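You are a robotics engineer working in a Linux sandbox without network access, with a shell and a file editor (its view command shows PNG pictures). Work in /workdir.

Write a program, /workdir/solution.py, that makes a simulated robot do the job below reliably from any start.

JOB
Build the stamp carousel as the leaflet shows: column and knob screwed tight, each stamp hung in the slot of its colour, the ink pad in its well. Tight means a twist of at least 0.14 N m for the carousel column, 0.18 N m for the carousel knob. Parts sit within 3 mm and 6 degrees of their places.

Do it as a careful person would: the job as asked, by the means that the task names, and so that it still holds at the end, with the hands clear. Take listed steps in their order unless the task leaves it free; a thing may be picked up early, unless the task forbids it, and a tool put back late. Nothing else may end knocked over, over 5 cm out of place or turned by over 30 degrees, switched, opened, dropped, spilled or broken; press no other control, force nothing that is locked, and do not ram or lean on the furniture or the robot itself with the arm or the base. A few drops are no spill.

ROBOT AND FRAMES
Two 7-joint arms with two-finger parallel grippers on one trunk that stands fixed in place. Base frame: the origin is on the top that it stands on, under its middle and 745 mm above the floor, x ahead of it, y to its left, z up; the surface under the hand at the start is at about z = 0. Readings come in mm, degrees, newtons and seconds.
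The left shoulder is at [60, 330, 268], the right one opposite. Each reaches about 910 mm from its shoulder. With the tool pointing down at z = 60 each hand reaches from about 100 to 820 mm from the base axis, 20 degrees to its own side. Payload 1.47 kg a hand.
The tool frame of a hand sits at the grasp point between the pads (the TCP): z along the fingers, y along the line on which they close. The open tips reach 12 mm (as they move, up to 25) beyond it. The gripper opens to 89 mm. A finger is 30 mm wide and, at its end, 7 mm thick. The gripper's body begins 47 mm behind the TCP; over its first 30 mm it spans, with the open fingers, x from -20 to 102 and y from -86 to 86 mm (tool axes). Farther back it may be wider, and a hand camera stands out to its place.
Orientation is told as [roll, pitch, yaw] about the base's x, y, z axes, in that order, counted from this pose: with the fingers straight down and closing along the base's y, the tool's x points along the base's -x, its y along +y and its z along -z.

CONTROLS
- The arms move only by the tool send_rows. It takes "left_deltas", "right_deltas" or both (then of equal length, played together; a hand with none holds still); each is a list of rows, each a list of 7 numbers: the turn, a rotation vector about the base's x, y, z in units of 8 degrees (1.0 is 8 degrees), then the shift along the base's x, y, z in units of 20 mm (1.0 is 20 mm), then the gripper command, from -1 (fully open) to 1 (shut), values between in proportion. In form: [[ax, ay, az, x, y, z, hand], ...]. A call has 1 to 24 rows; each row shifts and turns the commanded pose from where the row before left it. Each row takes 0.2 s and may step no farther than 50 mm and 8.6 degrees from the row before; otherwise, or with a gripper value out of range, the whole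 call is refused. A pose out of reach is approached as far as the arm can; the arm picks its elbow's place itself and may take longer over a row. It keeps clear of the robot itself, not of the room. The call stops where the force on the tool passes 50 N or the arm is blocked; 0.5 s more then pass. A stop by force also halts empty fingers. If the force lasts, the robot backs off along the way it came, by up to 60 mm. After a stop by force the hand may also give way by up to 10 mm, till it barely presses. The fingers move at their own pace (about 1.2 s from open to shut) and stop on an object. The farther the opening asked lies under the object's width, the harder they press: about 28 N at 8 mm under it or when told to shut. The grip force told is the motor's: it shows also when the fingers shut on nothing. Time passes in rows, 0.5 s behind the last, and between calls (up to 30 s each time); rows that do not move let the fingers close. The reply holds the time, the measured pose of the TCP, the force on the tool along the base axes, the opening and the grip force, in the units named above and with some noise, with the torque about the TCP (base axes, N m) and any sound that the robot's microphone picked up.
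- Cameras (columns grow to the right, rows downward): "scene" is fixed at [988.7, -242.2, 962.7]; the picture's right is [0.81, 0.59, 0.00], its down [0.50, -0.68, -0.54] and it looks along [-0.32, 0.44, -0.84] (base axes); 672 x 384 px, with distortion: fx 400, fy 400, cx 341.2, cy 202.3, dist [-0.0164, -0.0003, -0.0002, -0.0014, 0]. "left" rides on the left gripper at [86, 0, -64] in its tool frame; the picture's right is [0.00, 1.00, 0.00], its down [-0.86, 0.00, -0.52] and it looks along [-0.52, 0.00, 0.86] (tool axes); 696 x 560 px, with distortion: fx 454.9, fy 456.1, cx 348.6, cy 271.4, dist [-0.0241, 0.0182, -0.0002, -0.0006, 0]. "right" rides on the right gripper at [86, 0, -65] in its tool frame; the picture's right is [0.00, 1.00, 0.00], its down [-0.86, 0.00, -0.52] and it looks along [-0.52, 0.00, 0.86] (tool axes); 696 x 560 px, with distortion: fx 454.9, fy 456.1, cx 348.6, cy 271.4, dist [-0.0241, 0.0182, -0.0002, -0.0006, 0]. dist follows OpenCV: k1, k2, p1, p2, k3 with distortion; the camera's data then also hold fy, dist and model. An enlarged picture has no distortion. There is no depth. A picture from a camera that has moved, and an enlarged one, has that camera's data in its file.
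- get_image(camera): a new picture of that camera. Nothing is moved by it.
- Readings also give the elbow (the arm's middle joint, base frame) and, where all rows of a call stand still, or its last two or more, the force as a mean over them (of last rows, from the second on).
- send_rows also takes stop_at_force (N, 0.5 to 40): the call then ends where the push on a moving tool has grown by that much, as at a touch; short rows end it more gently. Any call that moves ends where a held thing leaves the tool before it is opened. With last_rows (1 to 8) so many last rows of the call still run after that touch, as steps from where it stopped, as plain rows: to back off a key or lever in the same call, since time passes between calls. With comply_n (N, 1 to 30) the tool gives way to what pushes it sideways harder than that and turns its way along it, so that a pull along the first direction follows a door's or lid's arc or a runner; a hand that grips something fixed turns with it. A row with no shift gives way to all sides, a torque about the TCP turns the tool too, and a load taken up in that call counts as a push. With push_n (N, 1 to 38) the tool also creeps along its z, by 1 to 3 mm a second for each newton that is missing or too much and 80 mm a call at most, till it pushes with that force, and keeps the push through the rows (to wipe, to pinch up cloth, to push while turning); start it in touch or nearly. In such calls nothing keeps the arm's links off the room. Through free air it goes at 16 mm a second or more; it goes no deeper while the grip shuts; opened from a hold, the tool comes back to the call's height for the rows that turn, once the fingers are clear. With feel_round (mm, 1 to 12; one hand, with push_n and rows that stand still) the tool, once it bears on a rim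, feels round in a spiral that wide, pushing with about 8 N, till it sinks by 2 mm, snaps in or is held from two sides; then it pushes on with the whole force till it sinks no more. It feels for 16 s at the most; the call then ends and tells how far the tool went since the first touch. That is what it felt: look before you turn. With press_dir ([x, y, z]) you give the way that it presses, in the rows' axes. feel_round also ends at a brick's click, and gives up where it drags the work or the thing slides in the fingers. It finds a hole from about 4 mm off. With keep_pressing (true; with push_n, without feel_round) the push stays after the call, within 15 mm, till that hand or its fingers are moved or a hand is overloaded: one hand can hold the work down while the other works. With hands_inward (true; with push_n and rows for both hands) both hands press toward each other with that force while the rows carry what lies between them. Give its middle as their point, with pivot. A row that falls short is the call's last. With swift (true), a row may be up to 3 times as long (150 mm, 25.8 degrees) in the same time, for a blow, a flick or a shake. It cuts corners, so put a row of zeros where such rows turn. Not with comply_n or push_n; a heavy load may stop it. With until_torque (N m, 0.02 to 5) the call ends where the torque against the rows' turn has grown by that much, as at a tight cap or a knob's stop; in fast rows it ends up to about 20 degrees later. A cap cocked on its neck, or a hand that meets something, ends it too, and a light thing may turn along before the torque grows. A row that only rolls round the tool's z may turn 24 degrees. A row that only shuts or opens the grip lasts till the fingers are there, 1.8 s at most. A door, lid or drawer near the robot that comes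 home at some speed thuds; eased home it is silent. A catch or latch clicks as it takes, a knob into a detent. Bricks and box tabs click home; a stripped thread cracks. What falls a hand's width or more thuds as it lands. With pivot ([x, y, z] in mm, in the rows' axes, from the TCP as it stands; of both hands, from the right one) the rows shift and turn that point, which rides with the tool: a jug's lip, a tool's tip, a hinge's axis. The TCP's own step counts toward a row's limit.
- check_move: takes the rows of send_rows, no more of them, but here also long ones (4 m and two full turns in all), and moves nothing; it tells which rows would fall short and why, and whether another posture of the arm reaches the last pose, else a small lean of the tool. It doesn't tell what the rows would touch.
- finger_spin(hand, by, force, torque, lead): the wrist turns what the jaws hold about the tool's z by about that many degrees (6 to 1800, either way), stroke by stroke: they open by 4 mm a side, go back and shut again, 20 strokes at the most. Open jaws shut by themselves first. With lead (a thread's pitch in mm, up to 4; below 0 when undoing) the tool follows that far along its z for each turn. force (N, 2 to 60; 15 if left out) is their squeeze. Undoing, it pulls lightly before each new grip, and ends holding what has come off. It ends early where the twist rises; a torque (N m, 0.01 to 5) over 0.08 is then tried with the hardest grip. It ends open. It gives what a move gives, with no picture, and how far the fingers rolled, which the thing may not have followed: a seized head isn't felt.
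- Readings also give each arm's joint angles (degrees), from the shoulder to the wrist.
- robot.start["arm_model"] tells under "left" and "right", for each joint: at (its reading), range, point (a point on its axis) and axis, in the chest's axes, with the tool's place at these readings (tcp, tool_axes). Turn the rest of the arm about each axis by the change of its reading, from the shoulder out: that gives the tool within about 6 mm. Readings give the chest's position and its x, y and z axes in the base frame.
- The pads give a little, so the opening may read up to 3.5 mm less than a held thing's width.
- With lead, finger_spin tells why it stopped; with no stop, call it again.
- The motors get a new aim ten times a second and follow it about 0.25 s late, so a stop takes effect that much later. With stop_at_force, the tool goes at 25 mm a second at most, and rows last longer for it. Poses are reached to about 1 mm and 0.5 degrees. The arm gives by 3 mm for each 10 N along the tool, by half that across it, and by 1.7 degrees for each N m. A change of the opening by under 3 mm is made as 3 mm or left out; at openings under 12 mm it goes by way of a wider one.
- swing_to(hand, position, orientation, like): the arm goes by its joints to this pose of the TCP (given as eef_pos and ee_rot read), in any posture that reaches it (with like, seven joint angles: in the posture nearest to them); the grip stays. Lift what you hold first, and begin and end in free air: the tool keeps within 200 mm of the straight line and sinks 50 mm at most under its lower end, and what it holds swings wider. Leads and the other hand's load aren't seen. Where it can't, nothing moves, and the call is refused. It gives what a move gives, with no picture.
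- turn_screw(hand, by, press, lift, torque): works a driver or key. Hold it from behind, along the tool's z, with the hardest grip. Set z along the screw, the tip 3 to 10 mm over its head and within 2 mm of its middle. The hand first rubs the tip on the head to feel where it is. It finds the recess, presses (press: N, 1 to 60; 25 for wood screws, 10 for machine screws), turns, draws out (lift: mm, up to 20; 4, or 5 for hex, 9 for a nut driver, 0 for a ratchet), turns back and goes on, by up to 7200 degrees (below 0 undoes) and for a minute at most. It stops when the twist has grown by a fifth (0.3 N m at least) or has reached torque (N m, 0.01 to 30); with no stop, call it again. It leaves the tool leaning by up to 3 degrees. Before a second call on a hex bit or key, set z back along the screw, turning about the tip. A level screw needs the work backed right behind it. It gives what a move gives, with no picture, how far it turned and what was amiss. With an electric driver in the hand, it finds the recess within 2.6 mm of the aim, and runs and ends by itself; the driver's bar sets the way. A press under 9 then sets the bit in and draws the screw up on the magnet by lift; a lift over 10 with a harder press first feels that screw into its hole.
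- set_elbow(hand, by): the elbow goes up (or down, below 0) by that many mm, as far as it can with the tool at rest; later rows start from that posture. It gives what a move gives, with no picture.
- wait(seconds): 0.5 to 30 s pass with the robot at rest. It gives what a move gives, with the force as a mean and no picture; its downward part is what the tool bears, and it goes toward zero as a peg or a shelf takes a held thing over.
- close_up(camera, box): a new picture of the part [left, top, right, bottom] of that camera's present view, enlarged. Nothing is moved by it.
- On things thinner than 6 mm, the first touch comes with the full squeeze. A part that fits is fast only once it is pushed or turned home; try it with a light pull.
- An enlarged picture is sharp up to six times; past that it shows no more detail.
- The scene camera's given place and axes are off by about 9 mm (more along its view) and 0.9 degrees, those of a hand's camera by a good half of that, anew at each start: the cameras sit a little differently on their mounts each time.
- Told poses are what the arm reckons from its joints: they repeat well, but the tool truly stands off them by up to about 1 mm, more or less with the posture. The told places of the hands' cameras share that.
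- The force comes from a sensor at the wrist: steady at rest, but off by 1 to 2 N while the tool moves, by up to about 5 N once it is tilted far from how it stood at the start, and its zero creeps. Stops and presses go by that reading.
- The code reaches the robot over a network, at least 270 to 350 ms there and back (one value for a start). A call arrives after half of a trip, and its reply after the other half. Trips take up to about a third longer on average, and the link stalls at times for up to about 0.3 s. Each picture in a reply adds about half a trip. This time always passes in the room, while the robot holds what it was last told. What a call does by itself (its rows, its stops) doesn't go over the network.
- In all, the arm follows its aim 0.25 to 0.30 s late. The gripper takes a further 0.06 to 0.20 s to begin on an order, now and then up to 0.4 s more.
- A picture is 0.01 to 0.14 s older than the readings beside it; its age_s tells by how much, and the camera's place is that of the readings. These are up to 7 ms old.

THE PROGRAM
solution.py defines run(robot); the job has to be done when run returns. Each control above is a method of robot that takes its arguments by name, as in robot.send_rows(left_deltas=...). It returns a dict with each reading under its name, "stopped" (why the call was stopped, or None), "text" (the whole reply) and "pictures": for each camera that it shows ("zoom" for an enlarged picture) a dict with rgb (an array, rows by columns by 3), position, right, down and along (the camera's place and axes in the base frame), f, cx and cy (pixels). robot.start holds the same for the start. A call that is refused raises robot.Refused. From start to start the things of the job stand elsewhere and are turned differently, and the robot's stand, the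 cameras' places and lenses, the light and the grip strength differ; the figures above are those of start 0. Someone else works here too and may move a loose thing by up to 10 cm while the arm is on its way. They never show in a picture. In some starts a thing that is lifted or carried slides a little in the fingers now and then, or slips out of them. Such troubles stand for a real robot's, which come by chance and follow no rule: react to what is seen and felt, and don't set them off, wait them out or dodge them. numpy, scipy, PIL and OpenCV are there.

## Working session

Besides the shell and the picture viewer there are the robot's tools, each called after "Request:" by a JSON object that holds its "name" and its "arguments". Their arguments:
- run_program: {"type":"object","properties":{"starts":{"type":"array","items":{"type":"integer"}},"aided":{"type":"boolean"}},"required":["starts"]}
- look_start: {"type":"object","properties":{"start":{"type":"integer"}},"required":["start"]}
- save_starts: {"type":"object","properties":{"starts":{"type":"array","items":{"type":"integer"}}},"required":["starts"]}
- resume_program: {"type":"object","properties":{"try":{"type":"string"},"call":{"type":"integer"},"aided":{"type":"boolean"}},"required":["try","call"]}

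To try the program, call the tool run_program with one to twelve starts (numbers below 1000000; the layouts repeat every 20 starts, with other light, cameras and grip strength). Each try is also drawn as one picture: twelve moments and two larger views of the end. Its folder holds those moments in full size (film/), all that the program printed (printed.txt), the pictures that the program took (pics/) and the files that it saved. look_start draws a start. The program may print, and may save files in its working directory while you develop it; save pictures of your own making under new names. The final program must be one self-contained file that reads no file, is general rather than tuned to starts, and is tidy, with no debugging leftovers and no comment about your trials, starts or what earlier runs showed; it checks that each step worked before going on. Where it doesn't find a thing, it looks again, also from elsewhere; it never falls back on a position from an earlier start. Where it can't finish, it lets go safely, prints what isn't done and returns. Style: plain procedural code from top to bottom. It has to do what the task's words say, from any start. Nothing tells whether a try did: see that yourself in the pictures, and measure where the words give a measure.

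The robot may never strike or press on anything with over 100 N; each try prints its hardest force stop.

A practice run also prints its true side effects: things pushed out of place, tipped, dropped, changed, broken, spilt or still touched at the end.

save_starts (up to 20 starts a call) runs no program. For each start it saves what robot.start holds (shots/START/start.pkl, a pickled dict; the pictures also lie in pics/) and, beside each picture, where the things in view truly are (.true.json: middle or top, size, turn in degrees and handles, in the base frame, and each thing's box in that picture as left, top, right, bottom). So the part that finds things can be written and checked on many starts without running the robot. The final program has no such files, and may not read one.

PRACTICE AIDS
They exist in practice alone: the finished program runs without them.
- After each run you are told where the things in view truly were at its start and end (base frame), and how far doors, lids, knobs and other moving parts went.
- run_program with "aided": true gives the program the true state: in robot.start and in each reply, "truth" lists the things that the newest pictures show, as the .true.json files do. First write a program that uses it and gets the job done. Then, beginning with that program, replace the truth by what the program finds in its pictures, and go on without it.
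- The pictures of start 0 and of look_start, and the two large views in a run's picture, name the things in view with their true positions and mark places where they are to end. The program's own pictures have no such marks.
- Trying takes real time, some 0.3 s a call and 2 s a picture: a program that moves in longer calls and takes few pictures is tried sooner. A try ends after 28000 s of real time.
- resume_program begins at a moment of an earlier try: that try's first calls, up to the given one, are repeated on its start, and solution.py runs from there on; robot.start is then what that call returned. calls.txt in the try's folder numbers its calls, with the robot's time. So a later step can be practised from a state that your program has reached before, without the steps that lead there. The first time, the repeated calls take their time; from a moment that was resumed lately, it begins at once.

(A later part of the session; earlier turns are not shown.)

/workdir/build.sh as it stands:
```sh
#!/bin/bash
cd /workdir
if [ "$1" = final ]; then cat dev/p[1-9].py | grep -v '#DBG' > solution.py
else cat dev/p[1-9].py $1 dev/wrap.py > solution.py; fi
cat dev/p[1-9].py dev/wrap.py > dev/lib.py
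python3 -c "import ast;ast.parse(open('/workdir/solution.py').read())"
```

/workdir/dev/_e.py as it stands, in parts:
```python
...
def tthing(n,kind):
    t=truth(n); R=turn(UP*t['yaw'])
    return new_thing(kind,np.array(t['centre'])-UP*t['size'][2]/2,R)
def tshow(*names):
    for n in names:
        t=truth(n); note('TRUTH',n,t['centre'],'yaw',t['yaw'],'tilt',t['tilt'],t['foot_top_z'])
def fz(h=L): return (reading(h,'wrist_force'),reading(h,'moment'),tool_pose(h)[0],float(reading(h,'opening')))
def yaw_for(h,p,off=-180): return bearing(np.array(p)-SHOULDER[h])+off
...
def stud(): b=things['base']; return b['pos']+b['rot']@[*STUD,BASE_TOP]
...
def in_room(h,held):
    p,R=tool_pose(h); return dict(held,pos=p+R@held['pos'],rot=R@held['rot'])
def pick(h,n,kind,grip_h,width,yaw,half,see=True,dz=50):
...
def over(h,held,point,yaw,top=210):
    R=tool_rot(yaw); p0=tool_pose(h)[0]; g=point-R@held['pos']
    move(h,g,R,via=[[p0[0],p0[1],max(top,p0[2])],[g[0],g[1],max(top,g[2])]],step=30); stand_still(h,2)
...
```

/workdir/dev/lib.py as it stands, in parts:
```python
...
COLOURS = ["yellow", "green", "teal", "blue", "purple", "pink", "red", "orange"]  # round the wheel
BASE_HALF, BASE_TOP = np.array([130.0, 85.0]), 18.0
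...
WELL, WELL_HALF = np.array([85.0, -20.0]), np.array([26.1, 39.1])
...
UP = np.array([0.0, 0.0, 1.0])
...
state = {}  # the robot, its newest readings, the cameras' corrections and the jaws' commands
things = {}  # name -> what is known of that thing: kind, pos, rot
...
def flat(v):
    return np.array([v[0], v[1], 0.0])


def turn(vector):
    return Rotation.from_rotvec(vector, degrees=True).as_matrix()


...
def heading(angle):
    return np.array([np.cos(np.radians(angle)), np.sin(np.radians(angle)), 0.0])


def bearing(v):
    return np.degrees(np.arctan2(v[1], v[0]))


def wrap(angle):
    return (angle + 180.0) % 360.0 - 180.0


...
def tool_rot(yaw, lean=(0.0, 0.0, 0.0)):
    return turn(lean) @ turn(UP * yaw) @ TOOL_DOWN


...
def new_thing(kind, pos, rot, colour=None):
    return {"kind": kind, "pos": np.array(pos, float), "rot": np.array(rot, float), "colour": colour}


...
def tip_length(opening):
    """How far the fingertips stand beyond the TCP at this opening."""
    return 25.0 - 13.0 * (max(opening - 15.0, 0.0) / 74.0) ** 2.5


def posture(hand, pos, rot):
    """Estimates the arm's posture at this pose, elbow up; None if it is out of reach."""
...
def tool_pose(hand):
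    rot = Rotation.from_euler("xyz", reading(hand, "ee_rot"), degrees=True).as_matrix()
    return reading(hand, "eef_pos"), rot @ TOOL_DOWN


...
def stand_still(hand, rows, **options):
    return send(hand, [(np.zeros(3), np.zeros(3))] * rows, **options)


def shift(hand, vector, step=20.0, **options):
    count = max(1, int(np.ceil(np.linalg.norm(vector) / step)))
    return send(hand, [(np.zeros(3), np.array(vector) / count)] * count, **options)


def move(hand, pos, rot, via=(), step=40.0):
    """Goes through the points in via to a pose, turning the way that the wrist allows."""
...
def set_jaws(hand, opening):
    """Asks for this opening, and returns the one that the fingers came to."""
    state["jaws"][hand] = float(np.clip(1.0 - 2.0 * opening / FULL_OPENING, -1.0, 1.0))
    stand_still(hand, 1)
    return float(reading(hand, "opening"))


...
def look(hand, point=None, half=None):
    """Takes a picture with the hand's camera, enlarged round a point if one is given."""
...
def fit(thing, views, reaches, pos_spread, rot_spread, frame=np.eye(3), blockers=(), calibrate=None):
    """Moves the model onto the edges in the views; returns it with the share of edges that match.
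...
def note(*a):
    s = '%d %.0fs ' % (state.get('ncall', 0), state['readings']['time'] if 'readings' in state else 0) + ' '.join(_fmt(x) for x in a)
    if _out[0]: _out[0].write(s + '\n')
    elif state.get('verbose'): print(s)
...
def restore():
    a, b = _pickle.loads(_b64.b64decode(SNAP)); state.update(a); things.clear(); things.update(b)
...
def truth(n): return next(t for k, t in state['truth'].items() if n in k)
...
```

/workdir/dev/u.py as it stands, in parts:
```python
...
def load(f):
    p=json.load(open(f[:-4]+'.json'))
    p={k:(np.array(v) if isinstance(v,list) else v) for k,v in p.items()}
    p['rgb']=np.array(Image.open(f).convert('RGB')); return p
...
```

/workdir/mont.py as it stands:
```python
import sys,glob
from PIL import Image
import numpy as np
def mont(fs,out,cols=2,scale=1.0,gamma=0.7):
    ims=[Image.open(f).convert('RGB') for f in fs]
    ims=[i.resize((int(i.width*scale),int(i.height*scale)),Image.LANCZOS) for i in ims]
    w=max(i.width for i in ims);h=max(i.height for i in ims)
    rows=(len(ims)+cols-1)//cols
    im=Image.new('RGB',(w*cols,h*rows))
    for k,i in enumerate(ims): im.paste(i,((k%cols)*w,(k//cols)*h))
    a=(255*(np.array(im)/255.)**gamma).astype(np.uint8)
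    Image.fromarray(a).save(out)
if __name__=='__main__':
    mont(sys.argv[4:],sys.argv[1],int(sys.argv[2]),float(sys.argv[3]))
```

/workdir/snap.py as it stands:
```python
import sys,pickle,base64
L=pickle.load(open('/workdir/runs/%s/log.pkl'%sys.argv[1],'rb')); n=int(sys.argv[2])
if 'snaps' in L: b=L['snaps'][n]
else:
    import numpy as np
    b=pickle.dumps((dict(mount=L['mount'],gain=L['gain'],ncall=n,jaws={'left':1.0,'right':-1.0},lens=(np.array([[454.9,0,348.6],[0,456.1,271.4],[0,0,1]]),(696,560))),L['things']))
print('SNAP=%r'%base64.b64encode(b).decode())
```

```bash
cd /workdir
cat >> dev/x0.py <<'EOF'
def gh(tipz,width): return tipz+tip_length(width)
def bottom(held,h=L): return in_room(h,held)['pos']
def slide_on(held,name,entry,seat,yaw,axis):
    over(L,held,np.array([*axis[:2],entry+22]),yaw,185)
    col=new_thing('column',axis,np.eye(3)); th=in_room(L,held); v=look(L,np.array([*axis[:2],entry]),34)
    f,m=fit(col,[v],(2,1,.5),(2,2,.3),(.1,.1,3),blockers=[th]); g,m2=fit(th,[v],(2,1,.5),(2,1,.5),(1,2,3),frame=tool_pose(L)[1])
    note('col',f,m,'part',g,m2,'was',th)
    if name!='wheel' and m>.4: shift(L,flat(f['pos']-g['pos'])-UP*3,5)
    for k in range(3):
        r=shift(L,-UP*(bottom(held)[2]-seat+1.5),2.5,stop_at_force=4); note(name,'down',bottom(held),fz()); look(L,bottom(held),34); tshow(name)
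        if bottom(held)[2]<seat+1.5: break
        r=stand_still(L,4,push_n=8,feel_round=3); note(name,'feel',bottom(held),fz())
def release(h,width):
    set_jaws(h,width+14); shift(h,UP*(190-tool_pose(h)[0][2]),15)
EOF
cat > dev/e7.py <<'EOF'
def main():
    restore(); s=stud()
    set_jaws(L,50); shift(L,-tool_pose(L)[1][:,2]*110); look(L)
    move(L,np.array([540,150,300.]),tool_rot(-90)); look(L)
    for n,kind,w,tz,entry,seat,half in (('bearing ring','ring',30,1,137,68,30),('wheel','wheel',24,9,137,76,70),('sleeve','sleeve',20,3,137,104,25)):
        c=truth(n)['centre']
        held=pick(L,n,kind,gh(tz,w),w,yaw_for(L,c,-180),half)
        slide_on(held,n,entry,seat,yaw_for(L,s,-180),s); release(L,w); look(L,s+UP*seat,60); tshow(n,'carousel base')
    move(L,np.array([520,330,300.]),tool_rot(-180))
    move(Rr,np.array([600,-200,300.]),tool_rot(-170)); look(Rr)
    for n,kind,w,tz,to in (('dish','dish',58,3,(480,-70,8)),('knob','knob',28,16,(570,-60,8))):
        c=truth(n)['centre']
        held=pick(Rr,n,kind,gh(tz,w),w,yaw_for(Rr,c,-180),30,see=False)
        over(Rr,held,np.array(to)+UP*5,yaw_for(Rr,to,-180),80); shift(Rr,-UP*7,1.5,stop_at_force=4); release(Rr,w); look(Rr); tshow(n)
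    move(Rr,np.array([430,-420,300.]),tool_rot(-200))
    for n,kind,w,tz,entry,seat,half in (('dish','dish',58,3,137,121,40),('knob','knob',28,16,137,125,25)):
        c=truth(n)['centre']
        held=pick(L,n,kind,gh(tz,w),w,yaw_for(L,c,-180),half)
        if n=='dish': slide_on(held,n,entry,seat,yaw_for(L,s,-180),s); release(L,w); look(L,s+UP*seat,60); tshow(n,'carousel base')
    over(L,held,s+UP*130,yaw_for(L,s,-180),200); look(L,s+UP*119,30)
    r=shift(L,-UP*25,2,stop_at_force=4); note('knob down',bottom(held),fz()); look(L,bottom(held),34); tshow('knob')
    state['held']=held
EOF
(cat dev/x0.py dev/e7.py; python3 snap.py 013_start19 80) > dev/_e.py && ./build.sh dev/_e.py
```

```text
(no output)
```

Request:
{"name": "resume_program", "arguments": {"try": "013_start19", "call": 80, "aided": true}}

```text
start 19: the program ran to its end; ended at 486 s after 107 calls; force stops 0; side effects: none; picture: runs/014_start19/film.png
truly, at the start (base frame, mm): stamp carousel base middle [559.0, 245.0, 16.0], turned -142.0 degrees; bearing ring middle [590.0, 20.0, 21.0], turned 0.0 degrees; red office stamp middle [709.0, 620.0, 30.0], turned 74.0 degrees; orange office stamp middle [715.0, 674.0, 30.0], turned -2.0 degrees; yellow office stamp middle [426.0, 562.0, 38.0], turned 68.0 degrees; green office stamp middle [456.0, 652.0, 38.0], turned 167.0 degrees; teal office stamp middle [556.0, 708.0, 30.0], turned -138.0 degrees; blue office stamp middle [575.0, 576.0, 38.0], turned 133.0 degrees; purple office stamp middle [662.0, 528.0, 38.0], turned 142.0 degrees; pink office stamp middle [714.0, 470.0, 30.0], turned 48.0 degrees; slotted wheel middle [481.0, -174.0, 22.0], turned 80.0 degrees; spacer sleeve middle [510.0, 20.0, 16.0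], turned 0.0 degrees; clip dish middle [657.0, -111.0, 15.0], turned -5.0 degrees; blue ink pad tin middle [433.0, 474.0, 18.0], turned -149.0 degrees; carousel column middle [435.0, 20.0, 67.0], turned 0.0 degrees; carousel knob middle [688.0, -47.0, 24.0], turned -178.0 degrees
truly, at the end (base frame, mm): stamp carousel base middle [559.0, 245.0, 16.0], turned -142.0 degrees; red office stamp middle [709.0, 620.0, 30.0], turned 74.0 degrees; orange office stamp middle [715.0, 674.0, 30.0], turned -2.0 degrees; green office stamp middle [456.0, 652.0, 38.0], turned 167.0 degrees; teal office stamp middle [556.0, 708.0, 30.0], turned -138.0 degrees; blue office stamp middle [575.0, 576.0, 38.0], turned 133.0 degrees; purple office stamp middle [662.0, 528.0, 38.0], turned 142.0 degrees; pink office stamp middle [714.0, 470.0, 30.0], turned 48.0 degrees; slotted wheel middle [595.0, 272.0, 90.0], turned 123.0 degrees; spacer sleeve middle [595.0, 272.0, 112.0], turned 15.0 degrees; clip dish middle [595.0, 272.0, 128.0], turned 44.0 degrees; blue ink pad tin middle [433.0, 474.0, 18.0], turned -149.0 degrees; carousel column middle [595.0, 272.0, 78.0], turned 39.0 degrees; carousel knob middle [758.0, -3.0, 12.0], turned 131.0 degrees; carousel parts board middle [540.0, -65.0, 10.0], turned 90.0 degrees; blanket middle [277.0, -130.0, 22.0], its own corners [[175.0, -206.0, 6.0], [211.0, -102.0, 6.0], [345.0, -86.0, 6.0], [350.0, -218.0, 20.0]], 28% lying open
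ick
    move(h,g+UP*dz,R,via=[[p0[0],p0[1],max(p0[2],210)],[g[0],g[1],210]]); stand_still(h,2)
    ~~~~^^^^^^^^^^^^^^^^^^^^^^^^^^^^^^^^^^^^^^^^^^^^^^^^^^^^^^^^^^^^^^^^
  File "solution.py", line 199, in move
    raise Trouble(f"the {hand} arm fell short")
<run_path>.Trouble: the left arm fell short
```

```bash
cd /workdir && grep -v ' move ' runs/014_start19/out.txt | cut -c1-330;  python3 mont.py v/a.png 7 0.4 $(ls runs/014_start19/pics/*.png | tail -35)
```

```text
88 295s seen <ring  [589.6 20.3 17.7] ax[ 0.    -0.001  1.   ] yaw-0.0> 1.00
90 299s open 28.80 [[-0.7 0.5 0.3] [-0.1 -0.1 0.0] [589.0 19.6 43.4] 28.80]
93 302s held <ring  [0.2 -0.8 25.7] ax[-0.001 -0.005 -1.   ] yaw-30.5> -> <ring  [-0.0 0.6 25.4] ax[-0.    -0.005 -1.   ] yaw-30.5> 0.99
96 307s col <column  [594.8 272.1 17.9] ax[0.001 0.001 1.   ] yaw0.0> 0.83 part <ring  [594.8 273.1 159.1] ax[0.006 0.004 1.   ] yaw24.5> 0.98 was <ring  [594.6 273.1 159.1] ax[0.    0.005 1.   ] yaw24.5>
99 318s    >> send_rows stopped in row 13 (left hand): the force on the tool changed by as much as was asked; the commanded pose now lies on the row's line, as far along as the tool got
99 318s bearing ring down [594.7 271.8 69.3] [[-0.6 0.5 0.6] [-0.1 -0.0 0.0] [594.8 272.4 94.7] 27.60]
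100 318s TRUTH bearing ring [595.00 272.00 72.00] yaw 16.00 tilt 0 [68.00 76.00]
103 322s TRUTH bearing ring [595.00 272.00 72.00] yaw 16.00 tilt 0 [68.00 76.00]
103 322s TRUTH carousel base [559.00 245.00 16.00] yaw -142.00 tilt 0 [0.00 32.00]
106 330s seen <wheel  [481.1 -173.7 8.5] ax[-0.005  0.003  1.   ] yaw80.4> 0.94
108 334s open 24.00 [[-0.1 0.8 -0.3] [-0.1 0.0 -0.0] [480.2 -173.0 42.1] 24.00]
111 337s held <wheel  [1.2 -0.3 33.6] ax[-0.007  0.004 -1.   ] yaw-130.4> -> <wheel  [1.3 0.1 33.1] ax[-0.007  0.01  -1.   ] yaw-130.3> 0.73
114 343s col <column  [594.0 273.4 18.0] ax[-0.  0.  1.] yaw-0.0> 0.06 part <wheel  [594.1 272.9 157.5] ax[-0.038 -0.002  0.999] yaw124.3> 0.75 was <wheel  [594.0 273.3 158.0] ax[-0.013 -0.01   1.   ] yaw124.1>
116 352s    >> send_rows stopped in row 8 (left hand): the force on the tool changed by as much as was asked; the commanded pose now lies on the row's line, as far along as the tool got
116 352s wheel down [595.0 272.9 84.2] [[1.2 -0.8 -2.1] [-0.1 -0.0 0.0] [593.6 273.1 117.3] 24.00]
117 352s TRUTH wheel [595.00 272.00 98.00] yaw 124.00 tilt 0 [83.00 112.00]
118 360s    >> send_rows the left tool went since the first touch: [-0.8, -0.1, -0.1] | stopped in row 4 (left hand): it sank and bears again, or is held from two sides; the commanded pose is now the measured one
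118 360s wheel feel [595.2 272.7 77.0] [[0.2 -0.6 0.3] [-0.1 -0.1 0.0] [592.9 272.9 110.0] 24.00]
119 361s    >> send_rows stopped in row 1 (left hand): the force on the tool changed by as much as was asked; the commanded pose now lies on the row's line, as far along as the tool got
119 361s wheel down [595.3 272.7 77.0] [[-0.2 0.3 0.4] [-0.1 -0.0 0.0] [593.1 272.9 110.0] 24.00]
120 361s TRUTH wheel [595.00 272.00 90.00] yaw 123.00 tilt 0 [76.00 105.00]
123 365s TRUTH wheel [595.00 272.00 90.00] yaw 123.00 tilt 0 [76.00 104.00]
123 365s TRUTH carousel base [559.00 245.00 16.00] yaw -142.00 tilt 0 [0.00 32.00]
126 370s seen <sleeve  [509.5 20.4 8.5] ax[-0.001 -0.002  1.   ] yaw-0.0> 0.96
128 374s open 19.60 [[-0.3 0.7 -0.2] [-0.1 -0.0 0.0] [509.0 20.7 36.6] 19.60]
131 377s held <sleeve  [0.7 -0.0 28.1] ax[-0.003  0.002 -1.   ] yaw-34.6> -> <sleeve  [0.5 0.6 27.6] ax[ 0.001 -0.001 -1.   ] yaw-34.6> 0.97
134 382s col <column  [595.0 272.3 18.0] ax[0. 0. 1.] yaw-0.0> 0.38 part <sleeve  [594.2 272.0 159.5] ax[-0.004  0.007  1.   ] yaw28.4> 0.99 was <sleeve  [594.1 272.2 159.8] ax[-0.004  0.004  1.   ] yaw28.4>
135 387s    >> send_rows stopped in row 18 (left hand): the force on the tool changed by as much as was asked; the commanded pose now lies on the row's line, as far along as the tool got
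135 387s sleeve down [595.1 272.3 120.6] [[0.1 0.6 -0.4] [-0.1 0.0 0.0] [594.5 273.0 148.2] 19.60]
136 387s TRUTH sleeve [596.00 273.00 128.00] yaw 27.00 tilt 2 [120.00 136.00]
137 396s    >> send_rows the left tool went since the first touch: [-0.8, -0.2, -0.8] | stopped in row 4 (left hand): it sank and bears again, or is held from two sides; the commanded pose is now the measured one
137 396s sleeve feel [594.8 272.0 104.1] [[0.4 0.0 0.4] [-0.1 -0.0 0.0] [593.7 272.7 131.7] 18.40]
138 397s sleeve down [594.9 271.9 104.1] [[-0.6 0.3 2.4] [-0.1 0.0 0.0] [593.8 272.6 131.7] 18.40]
139 397s TRUTH sleeve [595.00 272.00 112.00] yaw 15.00 tilt 0 [104.00 120.00]
142 401s TRUTH sleeve [595.00 272.00 112.00] yaw 15.00 tilt 0 [104.00 120.00]
142 401s TRUTH carousel base [559.00 245.00 16.00] yaw -142.00 tilt 0 [0.00 32.00]
149 414s open 58.00 [[-0.3 -0.2 2.7] [0.1 0.1 -0.0] [656.5 -110.9 33.2] 58.00]
154 423s    >> send_rows stopped in row 5 (right hand): the force on the tool changed by as much as was asked; the commanded pose now lies on the row's line, as far along as the tool got
157 427s TRUTH dish [481.00 -69.00 15.00] yaw 6.00 tilt 0 [8.00 22.00]
161 437s open 27.60 [[0.0 0.1 0.5] [-0.0 -0.0 -0.0] [687.6 -47.0 49.0] 27.60]
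163 440s    >> send_rows stopped in row 1 (right hand): the held thing left the tool; the commanded pose is now the measured one
169 451s TRUTH knob [758.00 -3.00 12.00] yaw 131.00 tilt 70 [-11.00 35.00]
173 460s seen <dish  [480.7 -69.2 9.4] ax[ 0.    -0.002  1.   ] yaw6.0> 0.97
175 465s open 57.60 [[-0.5 0.3 0.1] [-0.1 -0.1 0.0] [480.6 -70.0 34.0] 57.60]
178 468s held <dish  [-0.6 -0.5 24.6] ax[ 0.006 -0.004 -1.   ] yaw-49.8> -> <dish  [-0.6 0.2 24.5] ax[ 0.005 -0.004 -1.   ] yaw-49.8> 0.90
181 474s col <column  [595.4 273.1 18.0] ax[0. 0. 1.] yaw0.0> 0.12 part <dish  [594.4 272.5 159.1] ax[0.003 0.006 1.   ] yaw43.9> 0.97 was <dish  [594.2 272.6 158.9] ax[0.004 0.007 1.   ] yaw43.9>
182 479s    >> send_rows stopped in row 16 (left hand): the force on the tool changed by as much as was asked; the commanded pose now lies on the row's line, as far along as the tool got
182 479s dish down [595.0 272.7 122.4] [[-0.8 0.6 0.4] [-0.1 -0.1 0.0] [595.6 272.9 146.9] 57.60]
183 479s TRUTH dish [595.00 272.00 128.00] yaw 44.00 tilt 0 [121.00 135.00]
186 482s TRUTH dish [595.00 272.00 128.00] yaw 44.00 tilt 0 [121.00 135.00]
186 482s TRUTH carousel base [559.00 245.00 16.00] yaw -142.00 tilt 0 [0.00 32.00]
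187 486s    >> send_rows left hand out of reach, approached as far as the arm can: row 7 (row 7: the arm is stretched; short by 26.0 mm and 1.0 degrees)
187 486s CRASH Traceback (most recent call last):
  File "solution.py", line 572, in run
    if 'main' in globals(): begin(robot); main()
                                          ~~~~^^
  File "solution.py", line 532, in main
    held=pick(L,n,kind,gh(tz,w),w,yaw_for(L,c,-180),half)
  File "solution.py", line 489, in pick
    move(h,g+UP*dz,R,via=[[p0[0],p0[1],max(p0[2],210)],[g[0],g[1],210]]); stand_still(h,2)
    ~~~~^^^^^^^^^^^^^^^^^^^^^^^^^^^^^^^^^^^^^^^^^^^^^^^^^^^^^^^^^^^^^^^^
  File "solution.py", line 199, in move
    raise Trouble(f"the {hand} arm fell short")
<run_path>.Trouble: the left arm fell short

187 486s real 321.13 cpu 1.20
```

```bash
cd /workdir && grep -A8 '^159 ' runs/014_start19/out.txt | cut -c1-300; python3 - <<'EOF'
import pickle
L=pickle.load(open('/workdir/runs/014_start19/log.pkl','rb'))
for i,l in enumerate(L['log']):
    if 159<=i+81<=166: print(i+81,l[0],l[2]['time'],l[2]['right_eef_pos'],l[2]['right_opening'],l[2]['right_grip_force'],l[2]['right_wrist_force'],[(t['centre'],t['tilt']) for t in l[3] or [] if 'knob' in t['name']], l[2]['stopped'])
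EOF
```

```text
159 send_rows 433.5 [688.9, -47.4, 98.5] 52.0 0.1 [0.1, 0.2, 0.1] [([688.0, -47.0, 24.0], 0)] None
160 send_rows 435.4 [687.6, -46.9, 49.4] 52.0 0.0 [0.1, 0.2, 0.3] [([688.0, -47.0, 24.0], 0)] None
161 send_rows 437.3 [687.6, -47.0, 49.0] 27.6 27.1 [0.0, 0.1, 0.5] [([688.0, -47.0, 24.0], 1)] None
162 send_rows 438.8 [687.4, -46.9, 79.0] 28.1 0.0 [-0.1, 0.1, 0.2] [([689.0, -51.0, 27.0], 10)] None
163 send_rows 439.5 [687.5, -46.8, 79.2] 0.0 21.0 [-0.4, 0.1, 0.0] [([762.0, -31.0, 12.0], 71)] stopped in row 1 (right hand): the held thing left the tool; the commanded pose is now the measured one
164 send_rows 442.2 [570.5, -60.0, 53.9] 0.0 21.3 [-0.3, 0.1, -0.1] [([758.0, -3.0, 12.0], 70)] None
165 send_rows 444.3 [570.4, -59.9, 54.0] 0.0 21.5 [0.0, 0.2, 0.0] [([758.0, -3.0, 12.0], 70)] None
166 send_rows 446.2 [569.8, -60.0, 46.5] 0.0 21.2 [-0.2, 0.0, 0.1] [([758.0, -3.0, 12.0], 70)] None
```

View /workdir/v/a.png

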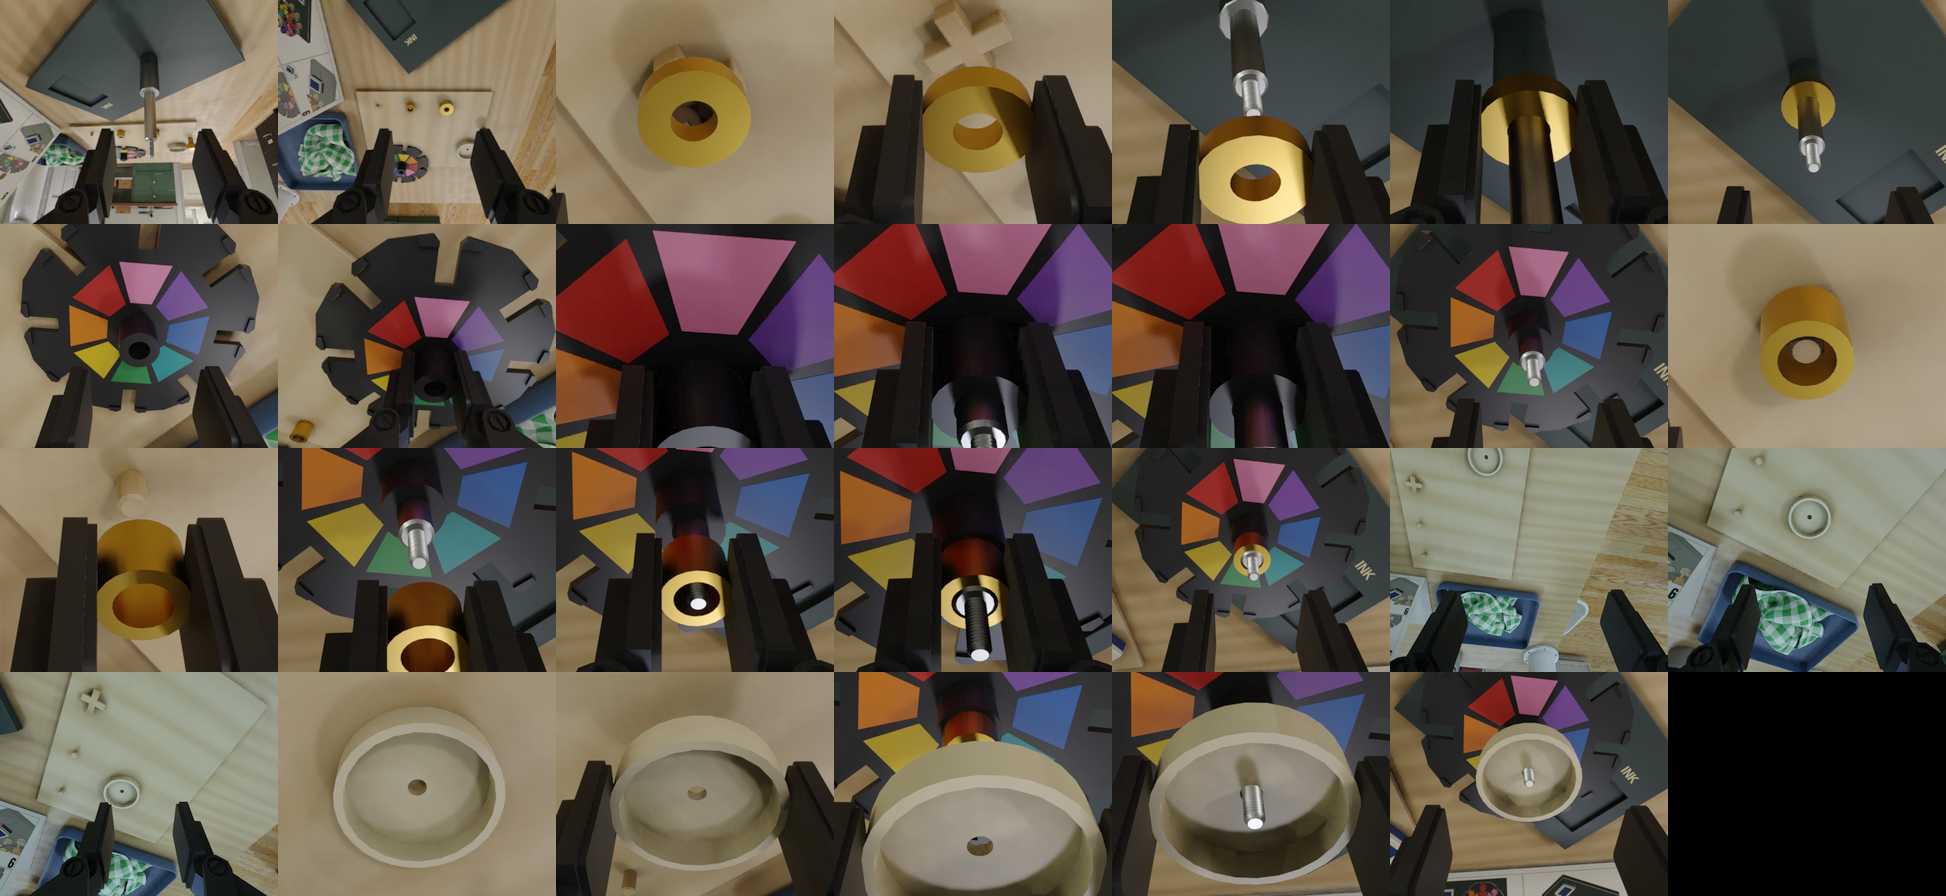

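```bash
cd /workdir
cat > dev/e7.py <<'EOF'
def main():
    restore(); s=stud()
    move(L,np.array([520,330,300.]),tool_rot(-180)); look(L)
    move(L,np.array([520,600,300.]),tool_rot(-90)); look(L)
    w=new_thing('wheel',s+UP*58,turn(UP*truth('wheel')['yaw']))
    for c in ('yellow','green','teal','blue','purple'):
        k=COLOURS.index(c); n=c+' office'
        held=pick(L,n,'stamp',gh(41,22),22,yaw_for(L,truth(n)['centre'],-180),35)
        a=bearing(w['rot'][:,0])+45*k; yaw=a+180; note('slot',a,posture(L,s+heading(a)*80+UP*100,tool_rot(yaw)))
        if abs(posture(L,s+heading(a)*80+UP*100,tool_rot(yaw))['roll'])>165: yaw+=20
        over(L,held,flat(s)+heading(a)*97+UP*54,yaw,200)
        th=in_room(L,held); v=look(L); w,m=fit(w,[v],(3,2,1,.5),(1,1,.5),(.2,.2,5),blockers=[th]); a=bearing(w['rot'][:,0])+45*k
        look(L,flat(s)+heading(a)*80+UP*80,35); note('wheel',w,m); tshow('wheel')
        shift(L,flat(w['pos']+heading(a)*92-bottom(held)),3)
        shift(L,-heading(a)*34,2,stop_at_force=4); b=bottom(held); note('in',(b-s)@heading(a),(b-s)@heading(a+90),fz()); look(L); tshow(n,'wheel')
        shift(L,-UP*11,1.5,stop_at_force=4); note('down',bottom(held),fz())
        release(L,16); look(L); t=np.array(truth(n)['centre'])-truth('wheel')['centre']; note('r',np.linalg.norm(t[:2]),wrap(bearing(t)-truth('wheel')['yaw']-45*k)); tshow(n,'wheel')
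    n='pad tin'; th=tthing(n,'pad'); y=truth(n)['yaw']; yaw=min((y,y+180),key=lambda a:abs(wrap(a-yaw_for(L,th['pos']))))
    held=pick(L,n,'pad',gh(12,77),77,yaw,55)
    b=things['base']; well=b['pos']+b['rot']@[*WELL,BASE_TOP]; yaw=bearing(b['rot'][:,0])+180; note('well',posture(L,well+UP*40,tool_rot(yaw)))
    if abs(posture(L,well+UP*40,tool_rot(yaw))['roll'])>165: note('blind')
    over(L,held,well+UP*15,yaw,200); v=look(L); look(L,well,50)
    b,m=fit(b,[v],(3,2,1),(2,2,.1),(.01,.01,1)); note(b,m,in_room(L,held))
    shift(L,-UP*27,1.5,stop_at_force=4); note('down',bottom(held),fz()); look(L); tshow(n)
    release(L,75); look(L); tshow(n,'carousel base')
EOF
(cat dev/x0.py dev/e7.py; python3 snap.py 014_start19 186) > dev/_e.py && ./build.sh dev/_e.py
```

```text
(no output)
```

Request:
{"name": "resume_program", "arguments": {"try": "014_start19", "call": 186, "aided": true}}

```text
start 19: the program ran to its end; ended at 610 s after 72 calls; force stops 0; side effects: stamp blue is still touched; picture: runs/015_start19/film.png
truly, at the start (base frame, mm): stamp carousel base middle [559.0, 245.0, 16.0], turned -142.0 degrees; bearing ring middle [590.0, 20.0, 21.0], turned 0.0 degrees; red office stamp middle [709.0, 620.0, 30.0], turned 74.0 degrees; orange office stamp middle [715.0, 674.0, 30.0], turned -2.0 degrees; yellow office stamp middle [426.0, 562.0, 38.0], turned 68.0 degrees; green office stamp middle [456.0, 652.0, 38.0], turned 167.0 degrees; teal office stamp middle [556.0, 708.0, 30.0], turned -138.0 degrees; blue office stamp middle [575.0, 576.0, 38.0], turned 133.0 degrees; purple office stamp middle [662.0, 528.0, 38.0], turned 142.0 degrees; pink office stamp middle [714.0, 470.0, 30.0], turned 48.0 degrees; slotted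 wheel middle [481.0, -174.0, 22.0], turned 80.0 degrees; spacer sleeve middle [510.0, 20.0, 16.0], turned 0.0 degrees; clip dish middle [657.0, -111.0, 15.0], turned -5.0 degrees; blue ink pad tin middle [433.0, 474.0, 18.0], turned -149.0 degrees; carousel column middle [435.0, 20.0, 67.0], turned 0.0 degrees; carousel knob middle [688.0, -47.0, 24.0], turned -178.0 degrees
truly, at the end (base frame, mm): stamp carousel base middle [559.0, 245.0, 16.0], turned -142.0 degrees; red office stamp middle [709.0, 620.0, 30.0], turned 74.0 degrees; orange office stamp middle [715.0, 674.0, 30.0], turned -2.0 degrees; yellow office stamp middle [563.0, 321.0, 75.0], turned 160.0 degrees; green office stamp middle [537.0, 285.0, 73.0], turned -44.0 degrees; teal office stamp middle [547.0, 240.0, 71.0], turned 39.0 degrees; blue office stamp middle [576.0, 178.0, 101.0], turned -6.0 degrees; purple office stamp middle [662.0, 528.0, 38.0], turned 142.0 degrees; pink office stamp middle [714.0, 470.0, 30.0], turned 48.0 degrees; slotted wheel middle [595.0, 272.0, 91.0], turned 123.0 degrees; clip dish middle [595.0, 272.0, 128.0], turned 103.0 degrees; blue ink pad tin middle [433.0, 474.0, 18.0], turned -149.0 degrees; carousel column middle [595.0, 272.0, 78.0], turned 39.0 degrees; carousel knob middle [570.0, -60.0, 24.0], turned -174.0 degrees; carousel parts board middle [540.0, -65.0, 10.0], turned 90.0 degrees; stamp carousel leaflet middle [262.0, 241.0, 133.0], turned 90.0 degrees
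[p0[0],p0[1],max(top,p0[2])],[g[0],g[1],max(top,g[2])]],step=30); stand_still(h,2)
    ~~~~^^^^^^^^^^^^^^^^^^^^^^^^^^^^^^^^^^^^^^^^^^^^^^^^^^^^^^^^^^^^^^^^^^^^^^^^^^^^
  File "solution.py", line 199, in move
    raise Trouble(f"the {hand} arm fell short")
<run_path>.Trouble: the left arm fell short
```

```bash
cd /workdir && grep -v ' move ' runs/015_start19/out.txt | cut -c1-230;  python3 mont.py v/a.png 6 0.45 $(ls runs/015_start19/pics/*.png | tail -36)
```

```text
193 493s seen <stamp  [425.4 561.9 7.9] ax[ 0.    -0.001  1.   ] yaw68.0> 0.90
195 497s open 21.60 [[-0.1 0.1 -0.1] [-0.1 -0.0 0.0] [424.8 561.5 73.8] 21.60]
198 500s held <stamp  [0.4 -0.2 65.9] ax[ 0.005  0.003 -1.   ] yaw-36.1> -> <stamp  [0.1 -0.1 65.5] ax[-0.002  0.012 -1.   ] yaw-36.1> 0.85
198 500s slot 123.00 {'elbow': array([173.05711164, 332.35620744, 543.38668776]), 'wrist': array([475.2182893 , 338.65350624, 364.50011268]), 'bearing': np.float64(1.1939204828293586), 'stoop': np.float64(12.124457509026541), 'ben
202 505s wheel <wheel  [594.9 272.4 76.3] ax[-0.  0.  1.] yaw122.1> 0.54
202 505s TRUTH wheel [595.00 272.00 90.00] yaw 123.00 tilt 0 [76.00 104.00]
204 512s in 56.49 -0.83 [[-0.6 0.5 0.2] [-0.1 -0.1 0.0] [565.6 321.5 120.3] 21.60]
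205 512s TRUTH yellow office [565.00 322.00 84.00] yaw 159.00 tilt 1 [54.00 115.00]
205 512s TRUTH wheel [595.00 272.00 90.00] yaw 122.00 tilt 0 [76.00 104.00]
206 515s down [564.9 321.0 43.4] [[-0.3 0.3 -0.5] [-0.1 -0.0 0.0] [565.1 321.1 108.9] 21.60]
209 518s r 57.45 -0.52
209 518s TRUTH yellow office [565.00 321.00 73.00] yaw 159.00 tilt 0 [43.00 103.00]
209 518s TRUTH wheel [595.00 272.00 90.00] yaw 122.00 tilt 0 [76.00 104.00]
212 524s seen <stamp  [455.8 652.3 7.7] ax[ 0.    -0.003  1.   ] yaw167.0> 0.92
214 528s open 22.00 [[-0.5 0.2 0.2] [-0.1 -0.1 0.0] [455.7 652.1 73.1] 22.00]
217 531s held <stamp  [-0.1 -0.5 65.4] ax[ 0.004  0.008 -1.   ] yaw-128.2> -> <stamp  [-0.7 -0.4 65.2] ax[-0.005  0.02  -1.   ] yaw-128.2> 0.75
217 531s slot 167.15 {'elbow': array([145.79040354, 322.66422251, 552.97628503]), 'wrist': array([441.05424855, 297.41676151, 364.50011268]), 'bearing': np.float64(-4.887366882221744), 'stoop': np.float64(6.611801678050327), 'bend
222 540s wheel <wheel  [595.4 272.6 76.6] ax[-0.001 -0.     1.   ] yaw122.0> 0.79
222 540s TRUTH wheel [595.00 272.00 90.00] yaw 122.00 tilt 0 [76.00 104.00]
224 546s in 58.11 -0.13 [[-0.5 0.5 -0.1] [-0.1 -0.1 0.0] [537.4 286.7 119.1] 21.60]
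225 546s TRUTH green office [537.00 286.00 84.00] yaw -45.00 tilt 1 [54.00 115.00]
225 546s TRUTH wheel [595.00 272.00 90.00] yaw 122.00 tilt 0 [76.00 104.00]
226 550s down [538.1 286.2 43.7] [[-0.8 0.1 -0.5] [-0.0 -0.1 0.0] [537.2 286.6 108.9] 21.60]
229 553s r 59.67 -0.57
229 553s TRUTH green office [537.00 286.00 73.00] yaw -46.00 tilt 0 [43.00 103.00]
229 553s TRUTH wheel [595.00 272.00 90.00] yaw 122.00 tilt 0 [76.00 104.00]
233 562s seen <stamp  [555.2 707.7 -0.1] ax[ 0.001 -0.002  1.   ] yaw-138.0> 0.92
235 566s open 22.00 [[-0.5 0.1 0.1] [-0.1 -0.1 0.0] [555.1 707.6 65.6] 22.00]
238 569s held <stamp  [0.1 0.1 65.7] ax[-0.001  0.001 -1.   ] yaw175.2> -> <stamp  [-0.1 0.3 65.9] ax[-0.01   0.009 -1.   ] yaw175.2> 0.81
238 569s slot 212.04 {'elbow': array([159.57219381, 308.82679041, 547.75411242]), 'wrist': array([452.61891293, 246.5128113 , 364.50011268]), 'bearing': np.float64(-12.004672091594678), 'stoop': np.float64(9.795712078321387), 'ben
242 577s wheel <wheel  [595.4 273.1 76.6] ax[-0.001 -0.     1.   ] yaw121.7> 0.72
242 577s TRUTH wheel [595.00 272.00 90.00] yaw 122.00 tilt 0 [76.00 104.00]
244 583s in 57.70 -1.00 [[-0.6 0.2 -0.4] [-0.1 -0.1 0.0] [545.2 243.2 119.9] 22.00]
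245 583s TRUTH teal office [545.00 242.00 84.00] yaw 37.00 tilt 0 [54.00 114.00]
245 583s TRUTH wheel [595.00 272.00 90.00] yaw 122.00 tilt 0 [76.00 104.00]
246 586s down [545.7 243.6 42.4] [[-0.1 0.2 -0.3] [-0.1 0.0 0.0] [545.7 243.1 108.3] 22.00]
249 590s r 58.31 -0.04
249 590s TRUTH teal office [545.00 242.00 73.00] yaw 38.00 tilt 0 [43.00 103.00]
249 590s TRUTH wheel [595.00 272.00 90.00] yaw 121.00 tilt 0 [76.00 105.00]
252 597s seen <stamp  [574.7 575.8 7.9] ax[ 0.    -0.001  1.   ] yaw133.0> 0.88
254 602s open 22.00 [[-0.2 0.5 -0.3] [-0.1 -0.0 0.0] [574.3 575.1 74.1] 22.00]
257 604s held <stamp  [0.7 -0.5 66.2] ax[-0.     0.003 -1.   ] yaw-107.6> -> <stamp  [0.7 0.0 66.0] ax[-0.006  0.013 -1.   ] yaw-107.6> 0.75
257 604s slot 256.72 {'elbow': array([201.69730416, 293.034065  , 527.19236803]), 'wrist': array([502.86139207, 214.46650041, 364.50011268]), 'bearing': np.float64(-14.62141191357483), 'stoop': np.float64(19.26579183253054), 'bend
258 610s CRASH Traceback (most recent call last):
  File "solution.py", line 575, in run
    if 'main' in globals(): begin(robot); main()
                                          ~~~~^^
  File "solution.py", line 525, in main
    over(L,held,flat(s)+heading(a)*97+UP*54,yaw,200)
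    ~~~~^^^^^^^^^^^^^^^^^^^^^^^^^^^^^^^^^^^^^^^^^^^^
  File "solution.py", line 500, in over
    move(h,g,R,via=[[p0[0],p0[1],max(top,p0[2])],[g[0],g[1],max(top,g[2])]],step=30); stand_still(h,2)
    ~~~~^^^^^^^^^^^^^^^^^^^^^^^^^^^^^^^^^^^^^^^^^^^^^^^^^^^^^^^^^^^^^^^^^^^^^^^^^^^^
  File "solution.py", line 199, in move
    raise Trouble(f"the {hand} arm fell short")
<run_path>.Trouble: the left arm fell short

258 610s real 188.13 cpu 0.95
```

```bash
cd /workdir && grep ' move \|>>' runs/015_start19/out.txt | cut -c1-250 | tail -14
```

```text
187 484s move left [520.0 330.0 300.0] err [1.6 -0.2 -0.6] j [-14.5 -3.5 14.2 109.0 0.7 74.5 -0.4] est [-3.79 74.42 0.00]
189 488s move left [520.0 600.0 300.0] err [-0.3 0.3 1.0] j [-28.3 10.8 -2.5 91.7 0.6 77.5 59.5] est [10.70 77.31 59.59]
191 492s move left [426.0 562.0 124.0] err [0.0 0.6 -0.7] j [-28.4 1.8 -4.1 133.5 0.3 44.7 -0.4] est [1.67 44.72 -0.00]
194 495s move left [425.4 561.8 73.9] err [-0.4 -0.1 0.0] j [-28.3 7.6 -4.1 136.3 1.1 35.8 -1.4] est [7.80 36.17 -0.03]
199 504s move left [542.1 354.4 119.5] err [0.2 0.3 0.4] j [-12.6 10.7 9.8 123.0 -2.3 46.4 122.0] est [10.53 46.34 120.10]
210 522s move left [456.0 652.0 124.0] err [-0.2 -0.2 -0.7] j [-36.9 14.9 -2.3 116.3 0.5 48.9 -0.2] est [14.77 48.78 0.00]
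213 526s move left [455.8 652.1 73.6] err [0.1 -0.4 -1.0] j [-40.1 20.1 0.9 118.4 -0.1 41.6 -0.4] est [19.93 41.47 -0.03]
219 538s move left [499.4 295.0 119.2] err [0.1 -0.5 0.4] j [-16.5 3.7 21.2 132.3 -1.7 44.2 -166.9] est [3.49 44.20 -168.30]
231 561s move left [556.0 708.0 116.0] err [0.4 -0.7 1.2] j [-28.1 36.5 -12.0 85.1 8.2 59.2 -4.7] est [35.95 58.69 -0.00]
234 565s move left [555.2 707.5 65.9] err [0.1 0.1 -0.4] j [-28.6 40.5 -11.2 87.4 9.0 53.0 -5.5] est [39.74 52.47 -0.01]
239 575s move left [512.6 221.4 119.9] err [1.1 0.0 -0.2] j [-7.4 8.4 21.3 126.6 -4.4 45.7 -131.3] est [7.60 45.45 -134.47]
250 596s move left [575.0 576.0 124.0] err [1.0 0.3 -0.5] j [-20.0 25.6 -6.4 100.7 3.6 53.9 -2.3] est [25.25 53.75 -0.00]
253 600s move left [574.8 575.7 73.8] err [-0.4 -0.7 0.2] j [-20.2 29.7 -6.0 103.3 4.3 47.2 -2.9] est [29.62 47.12 0.02]
258 610s move left [572.7 179.4 120.0] err [0.6 -10.9 9.1] j [-2.4 20.2 21.5 109.6 -8.6 51.6 -80.5] est [19.20 49.99 -86.91]
```

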